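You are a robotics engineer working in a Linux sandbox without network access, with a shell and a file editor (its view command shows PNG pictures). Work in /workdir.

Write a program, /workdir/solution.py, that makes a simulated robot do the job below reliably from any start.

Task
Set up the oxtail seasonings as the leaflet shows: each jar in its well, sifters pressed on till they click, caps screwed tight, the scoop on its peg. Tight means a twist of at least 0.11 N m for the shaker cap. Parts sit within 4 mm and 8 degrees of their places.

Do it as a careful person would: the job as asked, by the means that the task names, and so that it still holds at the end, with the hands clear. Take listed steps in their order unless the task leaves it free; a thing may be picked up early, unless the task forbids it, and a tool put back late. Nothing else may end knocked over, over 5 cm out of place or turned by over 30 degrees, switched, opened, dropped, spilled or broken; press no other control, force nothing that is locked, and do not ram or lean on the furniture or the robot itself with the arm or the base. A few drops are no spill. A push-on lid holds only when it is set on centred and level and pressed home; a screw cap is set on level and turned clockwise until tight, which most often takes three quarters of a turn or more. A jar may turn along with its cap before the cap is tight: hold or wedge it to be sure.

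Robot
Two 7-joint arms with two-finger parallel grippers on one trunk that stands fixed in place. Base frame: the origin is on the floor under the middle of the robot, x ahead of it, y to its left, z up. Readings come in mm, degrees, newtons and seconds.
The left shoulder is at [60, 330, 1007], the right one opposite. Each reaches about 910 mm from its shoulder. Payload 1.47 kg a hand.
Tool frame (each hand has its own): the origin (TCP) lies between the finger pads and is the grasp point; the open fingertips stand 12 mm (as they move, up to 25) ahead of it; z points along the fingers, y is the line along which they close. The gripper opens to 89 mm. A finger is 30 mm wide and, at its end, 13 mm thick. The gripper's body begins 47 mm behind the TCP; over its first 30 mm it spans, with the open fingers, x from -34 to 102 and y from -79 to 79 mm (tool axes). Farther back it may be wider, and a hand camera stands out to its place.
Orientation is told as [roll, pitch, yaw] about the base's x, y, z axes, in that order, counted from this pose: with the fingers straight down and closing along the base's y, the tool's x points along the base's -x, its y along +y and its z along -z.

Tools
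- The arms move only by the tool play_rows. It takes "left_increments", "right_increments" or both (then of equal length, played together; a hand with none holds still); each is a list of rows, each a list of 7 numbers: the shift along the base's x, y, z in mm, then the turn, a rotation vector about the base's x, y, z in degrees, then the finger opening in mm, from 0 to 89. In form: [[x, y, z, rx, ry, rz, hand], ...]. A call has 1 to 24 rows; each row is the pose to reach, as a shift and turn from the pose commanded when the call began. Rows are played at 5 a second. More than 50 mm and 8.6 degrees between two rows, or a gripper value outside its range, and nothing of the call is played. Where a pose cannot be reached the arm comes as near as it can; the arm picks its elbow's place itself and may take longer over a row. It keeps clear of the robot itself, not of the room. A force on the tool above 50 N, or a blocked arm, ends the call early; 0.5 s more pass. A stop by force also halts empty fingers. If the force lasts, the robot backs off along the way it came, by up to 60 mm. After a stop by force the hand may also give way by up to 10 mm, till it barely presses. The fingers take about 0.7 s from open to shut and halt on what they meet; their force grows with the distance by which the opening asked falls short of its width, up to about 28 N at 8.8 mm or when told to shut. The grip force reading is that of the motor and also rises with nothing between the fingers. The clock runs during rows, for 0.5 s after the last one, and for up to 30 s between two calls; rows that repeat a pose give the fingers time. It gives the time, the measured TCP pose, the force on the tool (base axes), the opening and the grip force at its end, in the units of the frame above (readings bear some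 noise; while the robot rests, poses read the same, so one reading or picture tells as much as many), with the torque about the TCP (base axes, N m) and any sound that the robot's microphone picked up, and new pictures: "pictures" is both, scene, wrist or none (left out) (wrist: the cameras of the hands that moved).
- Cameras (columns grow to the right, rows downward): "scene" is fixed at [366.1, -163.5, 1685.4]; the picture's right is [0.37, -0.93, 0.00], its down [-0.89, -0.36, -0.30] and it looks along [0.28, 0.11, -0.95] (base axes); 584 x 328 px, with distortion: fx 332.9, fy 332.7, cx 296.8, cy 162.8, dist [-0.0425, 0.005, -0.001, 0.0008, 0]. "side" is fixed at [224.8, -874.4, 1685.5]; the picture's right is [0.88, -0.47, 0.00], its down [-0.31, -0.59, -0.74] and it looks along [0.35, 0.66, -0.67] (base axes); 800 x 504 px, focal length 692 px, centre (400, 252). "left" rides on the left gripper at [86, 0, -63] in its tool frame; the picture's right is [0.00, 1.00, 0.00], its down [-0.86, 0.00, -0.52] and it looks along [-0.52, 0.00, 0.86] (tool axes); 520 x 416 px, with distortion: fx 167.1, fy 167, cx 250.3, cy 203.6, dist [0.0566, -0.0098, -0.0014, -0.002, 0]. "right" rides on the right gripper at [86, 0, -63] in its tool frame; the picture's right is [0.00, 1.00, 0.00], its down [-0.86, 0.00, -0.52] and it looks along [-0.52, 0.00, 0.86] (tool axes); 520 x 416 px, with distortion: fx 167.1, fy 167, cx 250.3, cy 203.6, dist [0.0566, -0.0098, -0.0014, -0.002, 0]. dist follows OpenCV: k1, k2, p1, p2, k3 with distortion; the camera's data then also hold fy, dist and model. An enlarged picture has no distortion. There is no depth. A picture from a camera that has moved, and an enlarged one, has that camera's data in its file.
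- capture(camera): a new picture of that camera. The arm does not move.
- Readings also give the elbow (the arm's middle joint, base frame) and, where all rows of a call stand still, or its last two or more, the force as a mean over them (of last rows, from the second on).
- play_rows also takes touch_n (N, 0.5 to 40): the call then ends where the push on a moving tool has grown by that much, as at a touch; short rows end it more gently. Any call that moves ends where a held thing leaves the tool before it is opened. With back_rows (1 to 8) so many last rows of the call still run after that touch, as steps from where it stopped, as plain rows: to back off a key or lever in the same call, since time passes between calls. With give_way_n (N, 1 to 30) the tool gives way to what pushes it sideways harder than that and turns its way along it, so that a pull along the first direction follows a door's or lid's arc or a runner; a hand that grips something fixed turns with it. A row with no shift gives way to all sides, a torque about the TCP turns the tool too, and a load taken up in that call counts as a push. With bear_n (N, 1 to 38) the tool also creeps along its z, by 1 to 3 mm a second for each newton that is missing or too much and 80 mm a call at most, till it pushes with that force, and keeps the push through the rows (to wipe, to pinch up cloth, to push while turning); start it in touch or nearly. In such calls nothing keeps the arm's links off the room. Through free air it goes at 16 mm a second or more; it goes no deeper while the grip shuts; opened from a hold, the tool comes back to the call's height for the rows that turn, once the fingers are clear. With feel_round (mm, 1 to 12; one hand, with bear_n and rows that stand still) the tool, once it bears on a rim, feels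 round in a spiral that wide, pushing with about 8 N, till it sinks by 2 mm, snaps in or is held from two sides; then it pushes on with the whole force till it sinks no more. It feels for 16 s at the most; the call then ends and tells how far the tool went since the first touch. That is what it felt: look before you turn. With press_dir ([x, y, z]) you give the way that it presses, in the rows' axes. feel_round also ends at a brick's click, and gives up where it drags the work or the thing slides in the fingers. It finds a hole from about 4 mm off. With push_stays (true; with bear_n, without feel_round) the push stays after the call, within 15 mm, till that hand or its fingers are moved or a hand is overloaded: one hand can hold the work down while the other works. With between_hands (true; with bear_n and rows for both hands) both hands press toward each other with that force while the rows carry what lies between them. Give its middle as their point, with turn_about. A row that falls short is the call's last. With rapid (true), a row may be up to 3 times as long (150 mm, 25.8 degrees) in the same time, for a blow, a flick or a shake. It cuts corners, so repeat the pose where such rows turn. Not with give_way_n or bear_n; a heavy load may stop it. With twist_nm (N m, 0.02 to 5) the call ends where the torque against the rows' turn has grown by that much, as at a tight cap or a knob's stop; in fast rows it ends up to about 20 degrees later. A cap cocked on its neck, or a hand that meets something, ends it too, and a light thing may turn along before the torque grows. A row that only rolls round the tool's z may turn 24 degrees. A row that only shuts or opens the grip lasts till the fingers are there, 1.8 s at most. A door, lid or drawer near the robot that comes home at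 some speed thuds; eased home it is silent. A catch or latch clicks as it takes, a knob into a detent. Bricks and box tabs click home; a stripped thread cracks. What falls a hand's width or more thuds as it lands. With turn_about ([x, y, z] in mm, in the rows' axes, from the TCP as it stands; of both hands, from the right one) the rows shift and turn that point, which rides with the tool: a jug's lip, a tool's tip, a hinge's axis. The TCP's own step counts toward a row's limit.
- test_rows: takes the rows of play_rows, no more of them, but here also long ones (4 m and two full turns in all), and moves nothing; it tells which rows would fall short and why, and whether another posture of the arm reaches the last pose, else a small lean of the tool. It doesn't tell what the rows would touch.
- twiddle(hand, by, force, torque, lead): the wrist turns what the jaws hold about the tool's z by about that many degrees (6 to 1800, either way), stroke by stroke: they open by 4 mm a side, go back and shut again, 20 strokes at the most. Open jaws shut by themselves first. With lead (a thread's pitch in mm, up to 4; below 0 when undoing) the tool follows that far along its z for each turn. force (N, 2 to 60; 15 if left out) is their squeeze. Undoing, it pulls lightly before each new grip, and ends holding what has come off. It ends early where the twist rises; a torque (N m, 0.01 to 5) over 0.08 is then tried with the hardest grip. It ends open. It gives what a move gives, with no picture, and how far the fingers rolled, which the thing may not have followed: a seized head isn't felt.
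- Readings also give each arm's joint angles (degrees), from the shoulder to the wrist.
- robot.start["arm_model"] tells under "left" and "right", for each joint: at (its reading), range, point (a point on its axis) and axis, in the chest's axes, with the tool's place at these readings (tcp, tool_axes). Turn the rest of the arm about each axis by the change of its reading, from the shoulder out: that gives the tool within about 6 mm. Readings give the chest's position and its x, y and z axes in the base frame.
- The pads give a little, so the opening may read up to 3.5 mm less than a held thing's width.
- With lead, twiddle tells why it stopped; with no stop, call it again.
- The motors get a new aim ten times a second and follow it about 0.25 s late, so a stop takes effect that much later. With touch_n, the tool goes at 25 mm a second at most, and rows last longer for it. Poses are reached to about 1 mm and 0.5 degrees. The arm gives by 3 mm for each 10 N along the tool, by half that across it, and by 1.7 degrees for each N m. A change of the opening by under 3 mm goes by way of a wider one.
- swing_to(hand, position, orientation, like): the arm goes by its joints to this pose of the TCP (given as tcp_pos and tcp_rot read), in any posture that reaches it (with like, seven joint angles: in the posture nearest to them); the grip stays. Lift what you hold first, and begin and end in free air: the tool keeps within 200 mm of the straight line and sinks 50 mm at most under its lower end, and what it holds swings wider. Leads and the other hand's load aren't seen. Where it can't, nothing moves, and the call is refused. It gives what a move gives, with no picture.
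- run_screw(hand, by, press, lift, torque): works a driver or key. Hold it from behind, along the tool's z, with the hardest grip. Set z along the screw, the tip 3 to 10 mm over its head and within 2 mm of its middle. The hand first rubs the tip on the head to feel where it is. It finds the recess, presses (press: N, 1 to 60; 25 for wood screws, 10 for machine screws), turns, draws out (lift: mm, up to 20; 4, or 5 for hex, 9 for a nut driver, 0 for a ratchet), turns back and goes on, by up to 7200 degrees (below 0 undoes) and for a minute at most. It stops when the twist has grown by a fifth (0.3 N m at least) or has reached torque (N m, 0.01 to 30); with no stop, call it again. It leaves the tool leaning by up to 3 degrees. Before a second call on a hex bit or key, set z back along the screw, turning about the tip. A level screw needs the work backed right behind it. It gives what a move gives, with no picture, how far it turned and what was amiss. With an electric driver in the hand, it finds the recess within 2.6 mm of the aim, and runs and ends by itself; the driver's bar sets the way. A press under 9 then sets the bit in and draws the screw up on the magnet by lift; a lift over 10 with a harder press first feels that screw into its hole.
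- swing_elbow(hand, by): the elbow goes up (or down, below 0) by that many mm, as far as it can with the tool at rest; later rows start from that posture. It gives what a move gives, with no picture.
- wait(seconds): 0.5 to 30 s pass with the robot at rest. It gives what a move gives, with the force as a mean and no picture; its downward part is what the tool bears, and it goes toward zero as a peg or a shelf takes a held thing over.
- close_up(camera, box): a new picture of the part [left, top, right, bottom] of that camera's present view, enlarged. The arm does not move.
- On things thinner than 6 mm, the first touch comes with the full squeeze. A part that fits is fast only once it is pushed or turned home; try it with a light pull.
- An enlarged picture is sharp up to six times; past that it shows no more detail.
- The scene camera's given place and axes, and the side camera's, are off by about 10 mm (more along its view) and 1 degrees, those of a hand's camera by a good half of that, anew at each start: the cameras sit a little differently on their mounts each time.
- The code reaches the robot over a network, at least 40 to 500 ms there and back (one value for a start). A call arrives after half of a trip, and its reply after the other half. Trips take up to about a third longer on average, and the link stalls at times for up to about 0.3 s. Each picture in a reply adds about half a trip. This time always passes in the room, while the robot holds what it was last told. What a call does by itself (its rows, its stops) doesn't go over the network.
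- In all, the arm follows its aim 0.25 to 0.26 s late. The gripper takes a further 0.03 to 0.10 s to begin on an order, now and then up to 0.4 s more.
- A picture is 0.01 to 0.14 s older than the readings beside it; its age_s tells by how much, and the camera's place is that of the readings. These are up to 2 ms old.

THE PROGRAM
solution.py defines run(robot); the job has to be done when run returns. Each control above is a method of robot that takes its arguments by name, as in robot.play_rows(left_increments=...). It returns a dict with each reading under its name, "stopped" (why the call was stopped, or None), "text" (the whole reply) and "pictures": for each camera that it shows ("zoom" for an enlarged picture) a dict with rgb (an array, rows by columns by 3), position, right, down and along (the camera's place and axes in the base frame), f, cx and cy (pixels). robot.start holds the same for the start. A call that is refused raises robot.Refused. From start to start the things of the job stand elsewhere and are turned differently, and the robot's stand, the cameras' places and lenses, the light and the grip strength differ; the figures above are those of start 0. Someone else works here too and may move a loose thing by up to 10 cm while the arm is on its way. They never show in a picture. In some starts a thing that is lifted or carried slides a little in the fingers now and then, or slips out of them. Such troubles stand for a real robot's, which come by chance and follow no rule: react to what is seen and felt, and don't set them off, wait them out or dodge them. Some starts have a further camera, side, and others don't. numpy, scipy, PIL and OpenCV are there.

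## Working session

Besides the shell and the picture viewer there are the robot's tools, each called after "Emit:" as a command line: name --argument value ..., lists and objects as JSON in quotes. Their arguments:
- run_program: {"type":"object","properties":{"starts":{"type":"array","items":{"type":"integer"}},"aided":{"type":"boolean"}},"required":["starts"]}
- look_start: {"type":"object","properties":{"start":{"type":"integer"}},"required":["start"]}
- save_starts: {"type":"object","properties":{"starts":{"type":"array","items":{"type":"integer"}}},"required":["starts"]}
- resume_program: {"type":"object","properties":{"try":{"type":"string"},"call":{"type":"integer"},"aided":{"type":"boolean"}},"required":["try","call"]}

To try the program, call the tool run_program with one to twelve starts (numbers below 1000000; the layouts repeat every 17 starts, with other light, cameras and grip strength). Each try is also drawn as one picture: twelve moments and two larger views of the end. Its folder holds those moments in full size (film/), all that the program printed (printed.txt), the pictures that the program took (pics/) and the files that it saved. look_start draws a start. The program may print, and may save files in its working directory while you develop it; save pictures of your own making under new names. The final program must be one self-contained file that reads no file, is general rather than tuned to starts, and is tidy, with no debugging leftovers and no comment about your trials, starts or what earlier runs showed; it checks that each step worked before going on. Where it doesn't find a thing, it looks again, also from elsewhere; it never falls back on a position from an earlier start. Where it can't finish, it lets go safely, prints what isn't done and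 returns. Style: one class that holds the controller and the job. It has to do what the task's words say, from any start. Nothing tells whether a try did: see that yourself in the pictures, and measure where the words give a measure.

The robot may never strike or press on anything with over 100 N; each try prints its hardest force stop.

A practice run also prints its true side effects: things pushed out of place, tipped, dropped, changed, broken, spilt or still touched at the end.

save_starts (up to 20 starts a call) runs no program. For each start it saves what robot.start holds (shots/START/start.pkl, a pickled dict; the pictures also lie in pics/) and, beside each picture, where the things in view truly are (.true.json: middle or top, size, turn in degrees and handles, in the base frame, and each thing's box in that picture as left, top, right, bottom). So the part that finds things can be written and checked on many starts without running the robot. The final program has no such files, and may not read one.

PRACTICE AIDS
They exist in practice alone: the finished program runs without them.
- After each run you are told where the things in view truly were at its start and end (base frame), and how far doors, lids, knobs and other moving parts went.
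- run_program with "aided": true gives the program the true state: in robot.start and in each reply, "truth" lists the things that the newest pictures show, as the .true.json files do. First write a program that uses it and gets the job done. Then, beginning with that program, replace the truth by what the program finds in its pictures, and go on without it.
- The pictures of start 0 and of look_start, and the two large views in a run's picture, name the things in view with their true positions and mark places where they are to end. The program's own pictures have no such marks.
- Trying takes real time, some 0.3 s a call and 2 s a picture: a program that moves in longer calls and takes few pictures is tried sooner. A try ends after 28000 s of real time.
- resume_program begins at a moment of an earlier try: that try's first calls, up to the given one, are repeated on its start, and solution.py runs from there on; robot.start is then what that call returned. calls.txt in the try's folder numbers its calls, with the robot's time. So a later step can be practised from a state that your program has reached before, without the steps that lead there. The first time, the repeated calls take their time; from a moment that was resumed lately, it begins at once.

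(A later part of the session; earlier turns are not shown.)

Emit:
run_program --starts '[138,139,140,141,142,143,144,145,146,147]'

```text
start 138: the program ran to its end; ended at 660 s after 318 calls; force stops 0; side effects: none; picture: runs/035_start138/film.png
truly, at the start (base frame, mm): square curry jar middle [638.0, 242.0, 790.0], turned -121.0 degrees; square allspice jar middle [728.0, 268.0, 790.0], turned -13.0 degrees; measuring scoop middle [570.0, 51.0, 749.0], turned -86.0 degrees; sifter middle [859.0, -173.0, 744.0], turned -180.0 degrees; shaker cap middle [697.0, -313.0, 751.0], turned 64.0 degrees; sifter middle [605.0, -255.0, 744.0], turned -84.0 degrees; shaker cap middle [571.0, -115.0, 751.0], turned 92.0 degrees; pepper sauce pot middle [595.0, 690.0, 756.0], turned -90.0 degrees; large curried oxtail piece middle [587.0, -575.0, 761.0], turned 64.0 degrees; small curried oxtail piece middle [583.0, -498.0, 761.0], turned -70.0 degrees
truly, at the end (base frame, mm): square curry jar middle [721.0, 104.0, 798.0], turned -91.0 degrees; square allspice jar middle [721.0, 16.0, 798.0], turned 89.0 degrees; measuring scoop middle [653.0, 59.0, 757.0], turned -89.0 degrees; sifter middle [721.0, 16.0, 847.0], turned 179.0 degrees; shaker cap middle [721.0, 104.0, 843.0], turned 5.0 degrees; sifter middle [721.0, 104.0, 847.0], turned -16.0 degrees; shaker cap middle [721.0, 16.0, 843.0], turned 16.0 degrees; small curried oxtail piece middle [583.0, -498.0, 761.0], turned -70.0 degrees; large curried oxtail piece middle [586.0, -424.0, 761.0], turned 131.0 degrees; large curried oxtail piece middle [587.0, -575.0, 761.0], turned 64.0 degrees; butcher tray middle [620.0, -500.0, 747.0], turned -90.0 degrees; large curried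 oxtail piece middle [654.0, -500.0, 761.0], turned -3.0 degrees; pepper sauce pot middle [595.0, 690.0, 756.0], turned -90.0 degrees
All steps are done.

start 139: the program ran to its end; ended at 650 s after 338 calls; force stops 0; side effects: none; picture: runs/035_start139/film.png
truly, at the start (base frame, mm): square curry jar middle [552.0, 228.0, 790.0], turned 135.0 degrees; square allspice jar middle [687.0, 418.0, 790.0], turned 152.0 degrees; measuring scoop middle [657.0, -22.0, 749.0], turned 128.0 degrees; sifter middle [740.0, -151.0, 744.0], turned 142.0 degrees; shaker cap middle [551.0, -10.0, 751.0], turned 32.0 degrees; sifter middle [610.0, -217.0, 744.0], turned -56.0 degrees; shaker cap middle [798.0, -22.0, 751.0], turned 99.0 degrees; large curried oxtail piece middle [586.0, -475.0, 761.0], turned 64.0 degrees; small curried oxtail piece middle [582.0, -399.0, 761.0], turned -70.0 degrees; small curried oxtail piece middle [654.0, -476.0, 761.0], turned -3.0 degrees
truly, at the end (base frame, mm): square curry jar middle [721.0, 204.0, 798.0], turned 89.0 degrees; square allspice jar middle [721.0, 116.0, 798.0], turned 89.0 degrees; measuring scoop middle [654.0, 159.0, 757.0], turned -90.0 degrees; sifter middle [721.0, 116.0, 847.0], turned -144.0 degrees; shaker cap middle [721.0, 204.0, 843.0], turned -104.0 degrees; sifter middle [721.0, 204.0, 847.0], turned -109.0 degrees; shaker cap middle [721.0, 116.0, 843.0], turned -69.0 degrees; large curried oxtail piece middle [586.0, -475.0, 761.0], turned 64.0 degrees; small curried oxtail piece middle [582.0, -399.0, 761.0], turned -70.0 degrees; large curried oxtail piece middle [586.0, -325.0, 761.0], turned 131.0 degrees; butcher tray middle [620.0, -400.0, 747.0], turned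 -90.0 degrees
All steps are done.

start 140: the program ran to its end; ended at 683 s after 346 calls; force stops 0; side effects: none; picture: runs/035_start140/film.png
truly, at the start (base frame, mm): square curry jar middle [575.0, 50.0, 790.0], turned -106.0 degrees; square allspice jar middle [613.0, 331.0, 790.0], turned -137.0 degrees; measuring scoop middle [716.0, 354.0, 749.0], turned 79.0 degrees; sifter middle [622.0, -30.0, 744.0], turned 30.0 degrees; shaker cap middle [718.0, -124.0, 751.0], turned 89.0 degrees; sifter middle [717.0, -39.0, 744.0], turned 171.0 degrees; shaker cap middle [653.0, -139.0, 751.0], turned 179.0 degrees; large curried oxtail piece middle [586.0, -374.0, 761.0], turned 131.0 degrees; large curried oxtail piece middle [654.0, -375.0, 761.0], turned -70.0 degrees; small curried oxtail piece middle [583.0, -448.0, 761.0], turned -70.0 degrees; pepper sauce pot middle [595.0, 740.0, 756.0], turned -90.0 degrees
truly, at the end (base frame, mm): square curry jar middle [721.0, 155.0, 798.0], turned -91.0 degrees; square allspice jar middle [721.0, 66.0, 798.0], turned 179.0 degrees; measuring scoop middle [653.0, 109.0, 757.0], turned -89.0 degrees; sifter middle [721.0, 66.0, 847.0], turned 84.0 degrees; shaker cap middle [721.0, 155.0, 843.0], turned -164.0 degrees; sifter middle [721.0, 155.0, 847.0], turned 131.0 degrees; shaker cap middle [721.0, 66.0, 843.0], turned -17.0 degrees; large curried oxtail piece middle [587.0, -525.0, 761.0], turned 64.0 degrees; small curried oxtail piece middle [583.0, -448.0, 761.0], turned -70.0 degrees; large curried oxtail piece middle [586.0, -374.0, 761.0], turned 131.0 degrees; butcher tray middle [620.0, -450.0, 747.0], turned -90.0 degrees; small curried oxtail piece middle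 [654.0, -526.0, 761.0], turned -3.0 degrees; large curried oxtail piece middle [654.0, -450.0, 761.0], turned -3.0 degrees
All steps are done.

start 141: the program ran to its end; ended at 717 s after 318 calls; force stops 0; side effects: none; picture: runs/035_start141/film.png
truly, at the start (base frame, mm): square curry jar middle [578.0, 267.0, 790.0], turned 60.0 degrees; square allspice jar middle [826.0, 186.0, 790.0], turned 25.0 degrees; measuring scoop middle [710.0, -76.0, 749.0], turned 93.0 degrees; sifter middle [752.0, 237.0, 744.0], turned 104.0 degrees; shaker cap middle [560.0, 141.0, 751.0], turned -161.0 degrees; sifter middle [831.0, -59.0, 744.0], turned -4.0 degrees; shaker cap middle [607.0, -147.0, 751.0], turned 150.0 degrees; large curried oxtail piece middle [586.0, -374.0, 761.0], turned 131.0 degrees; large curried oxtail piece middle [654.0, -375.0, 761.0], turned -70.0 degrees; small curried oxtail piece middle [583.0, -448.0, 761.0], turned -70.0 degrees; butcher tray middle [620.0, -450.0, 747.0], turned -90.0 degrees; large curried oxtail piece middle [654.0, -450.0, 761.0], turned -3.0 degrees
truly, at the end (base frame, mm): square curry jar middle [721.0, 154.0, 798.0], turned -1.0 degrees; square allspice jar middle [721.0, 67.0, 798.0], turned -91.0 degrees; measuring scoop middle [653.0, 110.0, 757.0], turned -90.0 degrees; sifter middle [721.0, 154.0, 847.0], turned 103.0 degrees; shaker cap middle [721.0, 154.0, 843.0], turned 47.0 degrees; sifter middle [721.0, 67.0, 847.0], turned -23.0 degrees; shaker cap middle [721.0, 67.0, 843.0], turned -2.0 degrees; large curried oxtail piece middle [587.0, -525.0, 761.0], turned 64.0 degrees; small curried oxtail piece middle [583.0, -448.0, 761.0], turned -70.0 degrees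; large curried oxtail piece middle [586.0, -374.0, 761.0], turned 131.0 degrees; butcher tray middle [620.0, -450.0, 747.0], turned -90.0 degrees
All steps are done.

start 142: the program ran to its end; ended at 784 s after 328 calls; force stops 0; side effects: none; picture: runs/035_start142/film.png
truly, at the start (base frame, mm): square curry jar middle [581.0, 219.0, 790.0], turned 47.0 degrees; square allspice jar middle [695.0, 183.0, 790.0], turned 84.0 degrees; measuring scoop middle [563.0, -21.0, 749.0], turned -71.0 degrees; sifter middle [838.0, -49.0, 744.0], turned 9.0 degrees; shaker cap middle [729.0, -322.0, 751.0], turned -120.0 degrees; sifter middle [557.0, -194.0, 744.0], turned 80.0 degrees; shaker cap middle [717.0, -221.0, 751.0], turned 17.0 degrees
truly, at the end (base frame, mm): square curry jar middle [721.0, 54.0, 798.0], turned 88.0 degrees; square allspice jar middle [721.0, -34.0, 798.0], turned 179.0 degrees; measuring scoop middle [653.0, 10.0, 757.0], turned -89.0 degrees; sifter middle [721.0, 54.0, 847.0], turned -10.0 degrees; shaker cap middle [721.0, 54.0, 843.0], turned 152.0 degrees; sifter middle [721.0, -34.0, 847.0], turned 165.0 degrees; shaker cap middle [721.0, -34.0, 843.0], turned -75.0 degrees; large curried oxtail piece middle [586.0, -474.0, 761.0], turned 131.0 degrees; small curried oxtail piece middle [583.0, -548.0, 761.0], turned -70.0 degrees; large curried oxtail piece middle [587.0, -625.0, 761.0], turned 64.0 degrees; pepper sauce pot middle [595.0, 640.0, 756.0], turned -90.0 degrees; butcher tray middle [620.0, -550.0, 747.0], turned -90.0 degrees; large curried oxtail piece middle [654.0, -475.0, 761.0], turned -70.0 degrees
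All steps are done.

start 143: the program ran to its end; ended at 629 s after 308 calls; force stops 0; side effects: none; picture: runs/035_start143/film.png
truly, at the start (base frame, mm): square curry jar middle [563.0, 152.0, 790.0], turned -49.0 degrees; square allspice jar middle [738.0, 171.0, 790.0], turned -103.0 degrees; measuring scoop middle [825.0, -59.0, 749.0], turned -76.0 degrees; sifter middle [584.0, 5.0, 744.0], turned 84.0 degrees; shaker cap middle [627.0, -218.0, 751.0], turned 83.0 degrees; sifter middle [680.0, -396.0, 744.0], turned -34.0 degrees; shaker cap middle [733.0, -213.0, 751.0], turned 173.0 degrees; pepper sauce pot middle [595.0, 590.0, 756.0], turned -90.0 degrees
truly, at the end (base frame, mm): square curry jar middle [721.0, 4.0, 798.0], turned -1.0 degrees; square allspice jar middle [721.0, -84.0, 798.0], turned -91.0 degrees; measuring scoop middle [653.0, -42.0, 757.0], turned -90.0 degrees; sifter middle [721.0, -84.0, 847.0], turned 69.0 degrees; shaker cap middle [721.0, 4.0, 843.0], turned -8.0 degrees; sifter middle [721.0, 4.0, 847.0], turned 71.0 degrees; shaker cap middle [721.0, -84.0, 843.0], turned 99.0 degrees; large curried oxtail piece middle [587.0, -524.0, 761.0], turned 131.0 degrees; small curried oxtail piece middle [583.0, -598.0, 761.0], turned -70.0 degrees; pepper sauce pot middle [595.0, 590.0, 756.0], turned -90.0 degrees; large curried oxtail piece middle [587.0, -675.0, 761.0], turned 64.0 degrees; butcher tray middle [620.0, -600.0, 747.0], turned -90.0 degrees; large curried oxtail piece middle [654.0, -525.0, 761.0], turned -70.0 degrees
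All steps are done.

start 144: the program ran to its end; ended at 615 s after 305 calls; force stops 0; side effects: none; picture: runs/035_start144/film.png
truly, at the start (base frame, mm): square curry jar middle [714.0, 369.0, 790.0], turned 4.0 degrees; square allspice jar middle [719.0, 270.0, 790.0], turned -15.0 degrees; measuring scoop middle [813.0, 11.0, 749.0], turned 75.0 degrees; sifter middle [571.0, 65.0, 744.0], turned -161.0 degrees; shaker cap middle [559.0, -60.0, 751.0], turned -91.0 degrees; sifter middle [721.0, -61.0, 744.0], turned 70.0 degrees; shaker cap middle [580.0, -150.0, 751.0], turned -56.0 degrees; large curried oxtail piece middle [586.0, -374.0, 761.0], turned 131.0 degrees; large curried oxtail piece middle [654.0, -375.0, 761.0], turned -70.0 degrees; pepper sauce pot middle [595.0, 740.0, 756.0], turned -90.0 degrees; small curried oxtail piece middle [583.0, -448.0, 761.0], turned -70.0 degrees; butcher tray middle [620.0, -450.0, 747.0], turned -90.0 degrees; large curried oxtail piece middle [654.0, -450.0, 761.0], turned -3.0 degrees
truly, at the end (base frame, mm): square curry jar middle [721.0, 155.0, 798.0], turned -1.0 degrees; square allspice jar middle [721.0, 67.0, 798.0], turned -1.0 degrees; measuring scoop middle [654.0, 110.0, 757.0], turned -90.0 degrees; sifter middle [721.0, 155.0, 847.0], turned -102.0 degrees; shaker cap middle [721.0, 155.0, 843.0], turned 148.0 degrees; sifter middle [721.0, 67.0, 847.0], turned 23.0 degrees; shaker cap middle [721.0, 67.0, 843.0], turned 168.0 degrees; large curried oxtail piece middle [587.0, -525.0, 761.0], turned 64.0 degrees; small curried oxtail piece middle [583.0, -448.0, 761.0], turned -70.0 degrees; large curried oxtail piece middle [586.0, -374.0, 761.0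], turned 131.0 degrees; butcher tray middle [620.0, -450.0, 747.0], turned -90.0 degrees
All steps are done.

start 145: the program ran to its end; ended at 672 s after 289 calls; force stops 0; side effects: none; picture: runs/035_start145/film.png
truly, at the start (base frame, mm): square curry jar middle [731.0, 109.0, 790.0], turned 32.0 degrees; square allspice jar middle [598.0, 113.0, 790.0], turned 1.0 degrees; measuring scoop middle [730.0, 235.0, 749.0], turned -158.0 degrees; sifter middle [721.0, -299.0, 744.0], turned -33.0 degrees; shaker cap middle [590.0, -122.0, 751.0], turned 31.0 degrees; sifter middle [570.0, -285.0, 744.0], turned -152.0 degrees; shaker cap middle [731.0, -220.0, 751.0], turned -86.0 degrees; small curried oxtail piece middle [583.0, -598.0, 761.0], turned -70.0 degrees; large curried oxtail piece middle [587.0, -675.0, 761.0], turned 64.0 degrees; large curried oxtail piece middle [587.0, -524.0, 761.0], turned 131.0 degrees; butcher tray middle [620.0, -600.0, 747.0], turned -90.0 degrees; large curried oxtail piece middle [654.0, -600.0, 761.0], turned -3.0 degrees; small curried oxtail piece middle [654.0, -676.0, 761.0], turned -3.0 degrees; large curried oxtail piece middle [654.0, -525.0, 761.0], turned -70.0 degrees
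truly, at the end (base frame, mm): square curry jar middle [721.0, 5.0, 798.0], turned 89.0 degrees; square allspice jar middle [721.0, -84.0, 798.0], turned 88.0 degrees; measuring scoop middle [653.0, -40.0, 757.0], turned -89.0 degrees; sifter middle [721.0, 5.0, 847.0], turned 56.0 degrees; shaker cap middle [721.0, 5.0, 843.0], turned -133.0 degrees; sifter middle [721.0, -84.0, 847.0], turned -49.0 degrees; shaker cap middle [721.0, -84.0, 843.0], turned -162.0 degrees; large curried oxtail piece middle [587.0, -524.0, 761.0], turned 131.0 degrees; small curried oxtail piece middle [583.0, -598.0, 761.0], turned -70.0 degrees; pepper sauce pot middle [595.0, 590.0, 756.0], turned -90.0 degrees; large curried oxtail piece middle [587.0, -675.0, 761.0], turned 64.0 degrees; butcher tray middle [620.0, -600.0, 747.0], turned -90.0 degrees; large curried oxtail piece middle [654.0, -525.0, 761.0], turned -70.0 degrees
All steps are done.

start 146: the program ran to its end; ended at 625 s after 296 calls; force stops 0; side effects: none; picture: runs/035_start146/film.png
truly, at the start (base frame, mm): square curry jar middle [764.0, 206.0, 790.0], turned 66.0 degrees; square allspice jar middle [828.0, 284.0, 790.0], turned 168.0 degrees; measuring scoop middle [676.0, 277.0, 749.0], turned 98.0 degrees; sifter middle [562.0, 139.0, 744.0], turned 30.0 degrees; shaker cap middle [624.0, -184.0, 751.0], turned -175.0 degrees; sifter middle [672.0, -286.0, 744.0], turned 25.0 degrees; shaker cap middle [555.0, -49.0, 751.0], turned -159.0 degrees; large curried oxtail piece middle [586.0, -424.0, 761.0], turned 131.0 degrees; large curried oxtail piece middle [654.0, -425.0, 761.0], turned -70.0 degrees
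truly, at the end (base frame, mm): square curry jar middle [721.0, 104.0, 798.0], turned 89.0 degrees; square allspice jar middle [721.0, 16.0, 798.0], turned 88.0 degrees; measuring scoop middle [653.0, 59.0, 757.0], turned -89.0 degrees; sifter middle [721.0, 104.0, 847.0], turned 148.0 degrees; shaker cap middle [721.0, 104.0, 843.0], turned 49.0 degrees; sifter middle [721.0, 16.0, 847.0], turned 126.0 degrees; shaker cap middle [721.0, 16.0, 843.0], turned 123.0 degrees; small curried oxtail piece middle [583.0, -498.0, 761.0], turned -70.0 degrees; large curried oxtail piece middle [586.0, -424.0, 761.0], turned 131.0 degrees; large curried oxtail piece middle [587.0, -575.0, 761.0], turned 64.0 degrees; butcher tray middle [620.0, -500.0, 747.0], turned -90.0 degrees; large curried oxtail piece middle [654.0, -500.0, 761.0], turned -3.0 degrees; pepper sauce pot middle [595.0, 690.0, 756.0], turned -90.0 degrees
All steps are done.

start 147: the program ran to its end; ended at 536 s after 277 calls; force stops 0; side effects: none; picture: runs/035_start147/film.png
truly, at the start (base frame, mm): square curry jar middle [726.0, 312.0, 790.0], turned 46.0 degrees; square allspice jar middle [555.0, 43.0, 790.0], turned -177.0 degrees; measuring scoop middle [596.0, -67.0, 749.0], turned -22.0 degrees; sifter middle [818.0, -169.0, 744.0], turned 58.0 degrees; shaker cap middle [744.0, -114.0, 751.0], turned -66.0 degrees; sifter middle [654.0, -227.0, 744.0], turned 57.0 degrees; shaker cap middle [631.0, 220.0, 751.0], turned -77.0 degrees; large curried oxtail piece middle [586.0, -575.0, 761.0], turned 64.0 degrees; small curried oxtail piece middle [582.0, -499.0, 761.0], turned -70.0 degrees; large curried oxtail piece middle [586.0, -425.0, 761.0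], turned 131.0 degrees; butcher tray middle [620.0, -500.0, 747.0], turned -90.0 degrees; small curried oxtail piece middle [654.0, -576.0, 761.0], turned -3.0 degrees; large curried oxtail piece middle [654.0, -500.0, 761.0], turned -3.0 degrees; large curried oxtail piece middle [654.0, -425.0, 761.0], turned -70.0 degrees
truly, at the end (base frame, mm): square curry jar middle [721.0, 104.0, 798.0], turned 88.0 degrees; square allspice jar middle [721.0, 16.0, 798.0], turned -91.0 degrees; measuring scoop middle [654.0, 60.0, 757.0], turned -90.0 degrees; sifter middle [721.0, 104.0, 847.0], turned 102.0 degrees; shaker cap middle [721.0, 104.0, 843.0], turned 141.0 degrees; sifter middle [721.0, 16.0, 847.0], turned 175.0 degrees; shaker cap middle [721.0, 16.0, 843.0], turned 177.0 degrees; small curried oxtail piece middle [582.0, -499.0, 761.0], turned -70.0 degrees; large curried oxtail piece middle [586.0, -575.0, 761.0], turned 64.0 degrees; large curried oxtail piece middle [586.0, -425.0, 761.0], turned 131.0 degrees; butcher tray middle [620.0, -500.0, 747.0], turned -90.0 degrees; large curried oxtail piece middle [654.0, -500.0, 761.0], turned -3.0 degrees
All steps are done.
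```

```bash
cd /workdir; cp -r src tmp/src_035; python3 dev/sum.py 035 | cut -c1-300
```

```text
== 138 All steps are done.
  [allspice@76] p26 held 0.85 [-0.3,-0.8,18.2] 1; >feel_in
  [second sifter curry@99] p29 right second 0.00 REJ; <take False; >survey; >feel_in; <seat_sifter False; >feel_in
== 139 All steps are done.
  [curry@53] p22 held 0.85 [0.0,0.4,4.2] 0
  [scoop@265] <grasp False; <take False; >survey
  [scoop@290] >put_aside; >set_down
== 140 All steps are done.
  [allspice@74] p26 held 0.87 [0.6,-0.8,4.5] 3; >feel_in
  [first sifter curry@96] p30 held 0.97 [0.0,-1.0,-6.2] 0; >feel_in; <seat_sifter False; >set_down; <seat False; >survey; >feel_in
  [red curry@196] p52 left red 0.04 REJ; <take False; >survey
== 141 All steps are done.
  [] p19 scene allspice 0.38 REJ
  [allspice@53] p23 held 0.69 [6.3,0.3,5.1] 6; >feel_in
  [second sifter allspice@116] >feel_in; <seat_sifter False; p36 held 0.94 [1.1,0.1,-0.7] 5; >feel_in
  [scoop@265] >put_aside; >set_down
== 142 All steps are done.
  [first sifter@55] >put_aside; >set_down
  [curry@76] p26 held 0.72 [1.9,0.0,17.8] 2; <hover False; p27 held 0.84 [-2.6,-1.9,6.9] 2
  [allspice@107] p31 held 0.72 [-8.0,0.8,15.6] 8; >feel_in
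  [first sifter curry@130] p35 held 0.90 [3.4,-0.7,-1.2] 1; >feel_in
== 143 All steps are done.
  [scoop@55] >put_aside; >set_down
== 144 All steps are done.
  [scoop@251] >put_aside; >set_down
== 145 All steps are done.

== 146 All steps are done.
  [allspice@74] p24 left allspice 0.50 REJ; <take False; >survey
== 147 All steps are done.
```

```bash
cd /workdir; ls; wc -l src/*.py; cat dev/build.sh
```

```text
__pycache__
dev
pics
runs
shots
solution.py
src
start0
tmp
   63 src/a_geom.py
  111 src/b_models.py
  295 src/c_edges.py
  146 src/d_detect.py
   84 src/e_plan.py
  186 src/f_room.py
  883 src/z_job.py
 1768 total
#!/bin/bash
cd /workdir; cat src/*.py > solution.py; for f in "$@"; do cat $f >> solution.py; done; python3 -m py_compile solution.py
```

```bash
cd /workdir; cat src/a_geom.py src/b_models.py
```

```text
import contextlib
import functools
import itertools

import cv2
import numpy as np
from scipy.optimize import least_squares
from scipy.spatial.transform import Rotation

X, Y, Z = np.eye(3)


# ---------------------------------------------------------------- poses (4 x 4, mm, degrees)

def frame(position=(0, 0, 0), rotvec=(0, 0, 0)):
    pose = np.eye(4)
    pose[:3, :3] = Rotation.from_rotvec(rotvec, degrees=True).as_matrix()
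    pose[:3, 3] = position
    return pose


def shift(x=0.0, y=0.0, z=0.0):
    return frame((x, y, z))


def upright(position, yaw=0.0):
    return frame(position, (0, 0, yaw))


def inverse(pose):
    back = np.eye(4)
    back[:3, :3] = pose[:3, :3].T
    back[:3, 3] = -pose[:3, :3].T @ pose[:3, 3]
    return back


def carry(pose, points):
    return np.asarray(points, float) @ pose[:3, :3].T + pose[:3, 3]


def distance(start, end):
    return float(np.linalg.norm(end[:3, 3] - start[:3, 3]))


def turn_between(start, end):
    """Rotation vector, in the base frame, that turns the first pose into the second."""
    return Rotation.from_matrix(end[:3, :3] @ start[:3, :3].T).as_rotvec(degrees=True)


def wrap(angle, period=360.0):
    return (angle + period / 2) % period - period / 2


def heading(vector):
    return float(np.degrees(np.arctan2(vector[1], vector[0])))


def tilt_of(pose):
    return float(np.degrees(np.arccos(np.clip(pose[2, 2], -1, 1))))


def unit(vectors):
    return vectors / np.maximum(np.linalg.norm(vectors, axis=-1, keepdims=True), 1e-9)


# ---------------------------------------------------------------- wire models
# An edge point is four vectors: its place, its direction and the normals of the two faces that meet there.

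def line(start, end, face=Z, other=None, step=4.0):
    start, end = np.asarray(start, float), np.asarray(end, float)
    count = max(2, int(np.linalg.norm(end - start) / step))
    return np.array([[start + (end - start) * (k + 0.5) / count, unit(end - start), face,
                      face if other is None else other] for k in range(count)])


def ring(centre, radius, count, face=Z, wall=0.0, axes=(X, Y)):
    """A circle. It shows where its flat face does (if it has one) or its wall (1 outward, -1 inward)."""
    edges = []
    for angle in np.arange(count) * 2 * np.pi / count:
        out = np.cos(angle) * axes[0] + np.sin(angle) * axes[1]
        edges.append([centre + radius * out, np.cos(angle) * axes[1] - np.sin(angle) * axes[0],
                      wall * out if face is None else face, wall * out])
    return np.array(edges)


def box(low, high):
    return np.array([low, high], float)


def around(edges, turns):
    return np.concatenate([edges @ upright((0, 0, 0), 360.0 * k / turns)[:3, :3].T for k in range(turns)])


# Rack frame: origin on the table under the plate's middle, x from the scoop's ledge toward the wells.
PLATE_TOP, BLOCK_TOP = 7.7, 35.9
WELLS = {'curry': (27.1, 44.0), 'allspice': (27.1, -44.0)}
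PEG = (-40.3, -60.2)
JAR_HEIGHT, SIFTER_HEIGHT, CAP_HEIGHT, HANDLE_HEIGHT = 101.0, 9.0, 23.0, 12.0
# Scoop frame: origin under its middle, x from the bowl toward the hole.
HOLE_X, BOWL_X = 60.0, -50.5


def rack_model():
    front, step, back, half = -61.2, -7.1, 61.0, 82.1
    edges = [line((front, -half, PLATE_TOP), (front, half, PLATE_TOP)),
             line((step, -half, PLATE_TOP), (step, half, PLATE_TOP), -X),
             line((step, -half, BLOCK_TOP), (step, half, BLOCK_TOP)),
             line((back, -half, BLOCK_TOP), (back, half, BLOCK_TOP))]
    edges += [ring((step, y, 23.3), 8.0, 20, -X, axes=(Y, Z)) for y in (66.2, -22.3)]
    for side in (-1, 1):
        edges += [line((front, side * half, PLATE_TOP), (step, side * half, PLATE_TOP)),
                  line((step, side * half, BLOCK_TOP), (back, side * half, BLOCK_TOP)),
                  line((-10.5, side * 104.1, 2.2), (12.3, side * 104.1, 2.2))]
        edges += [line((x, side * 84, 2.2), (x, side * 104.1, 2.2)) for x in (-10.5, 12.3)]
    for x, y in WELLS.values():
        mouth = around(line((24.2, -20, 33.5), (24.2, 20, 33.5), -X), 4)
        mouth[:, 0] += (x, y, 0)
        edges.append(mouth)
    walls = [((step, -half), (0.5, half)), ((54, -half), (back, half)), ((step, -17), (back, 17)),
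             ((step, 71), (back, half)), ((step, -half), (back, -71))]
    return dict(edges=np.concatenate(edges), period=360.0,
                solids=[box(np.r_[low, 0] + 0.4, np.r_[high, BLOCK_TOP] - 0.4) for low, high in walls])


def jar_label():
    edges = [line((23.3, -18.1, z), (23.3, 18.1, z), X, step=3) for z in (36.7, 61.9)]
    return edges + [line((23.3, y, 36.7), (23.3, y, 61.9), X, step=2) for y in (-18.1, 18.1)]


def jar_model():
    face = jar_label() + [line((21.0, -16, 6.5), (21.0, 16, 6.5), X),
                          line((20.75, -16, 77.8), (20.75, 16, 77.8), step=3)]
    return dict(edges=np.concatenate([around(np.concatenate(face), 4), ring(92.3 * Z, 14.8, 40)]),
                solids=[box((-14, -14, 79), (14, 14, 91))], period=90.0)


def fallen_jar_model():
    """A jar with the whole outline of its powder, which tells its neck from its foot."""
    face = jar_label() + [line((21.0, -16, 6.5), (21.0, 16, 6.5), X, -Z), line((20.5, 20.5, 8), (20.5, 20.5, 34), X, Y),
                          line((20.75, -16, 77.8), (20.75, 16, 77.8), Z, X, step=3)]
    return dict(edges=np.concatenate([around(np.concatenate(face), 4), ring(92.3 * Z, 14.8, 40, Z, 1)]),
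                solids=[box((-14, -14, 79), (14, 14, 91)), box((-19, -19, 8), (19, 19, 76))],
                tubes=[((0, 0), 14.8, 80, 92)], period=90.0)


def sifter_model():
    top = SIFTER_HEIGHT * Z
    return dict(edges=np.concatenate([ring(top, 19.0, 48, Z, 1), ring(0.3 * Z, 19.0, 48, -Z, 1), ring(top, 2.1, 8),
                                      ring(0 * Z, 17.3, 48, -Z), ring(top - 1.5 * Z, 2.1, 8, -Z)]),
                tubes=[((0, 0), 19.0, 1, 8)], period=None)


def cap_model():
    return dict(edges=np.concatenate([ring(23.2 * Z, 22.05, 48, Z, 1), ring(0 * Z, 22.9, 48, -Z, 1),
                                      ring(0 * Z, 19.9, 48, -Z)]),
                tubes=[((0, 0), 22.9, 2, 20)], period=None)


def scoop_model():
    half, end = 7.6, 69.4
    edges = [ring((BOWL_X, 0, 18.1), 17.9, 40), ring((BOWL_X, 0, 16.5), 17.9, 40, -Z),
             ring((BOWL_X, 0, 0), 13.8, 20, -Z)]
    for z, face in ((HANDLE_HEIGHT, Z), (0.2, -Z)):
        edges += [ring((HOLE_X, 0, z), 4.0, 12, face), line((end, -half, z), (end, half, z), face, X, step=2)]
        edges += [line((-28, side * half, z), (end, side * half, z), face, side * Y) for side in (-1, 1)]
    return dict(edges=np.concatenate(edges), period=360.0)


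MODELS = dict(rack=rack_model(), jar=jar_model(), sifter=sifter_model(), cap=cap_model(), scoop=scoop_model())
FALLEN_MODELS = dict(MODELS, jar=fallen_jar_model())
MIDDLE = dict(jar=JAR_HEIGHT / 2, sifter=SIFTER_HEIGHT / 2, cap=CAP_HEIGHT / 2, scoop=HANDLE_HEIGHT / 2)
# How a fallen thing may lie: the step between its turns about the upright, and its turns about its own x.
ATTITUDES = dict(jar=(7.5, (0, 90)), sifter=(24, range(0, 181, 20)), cap=(20, range(0, 181, 18)),
                 scoop=(4, (0, 90, 180, 270)))
```

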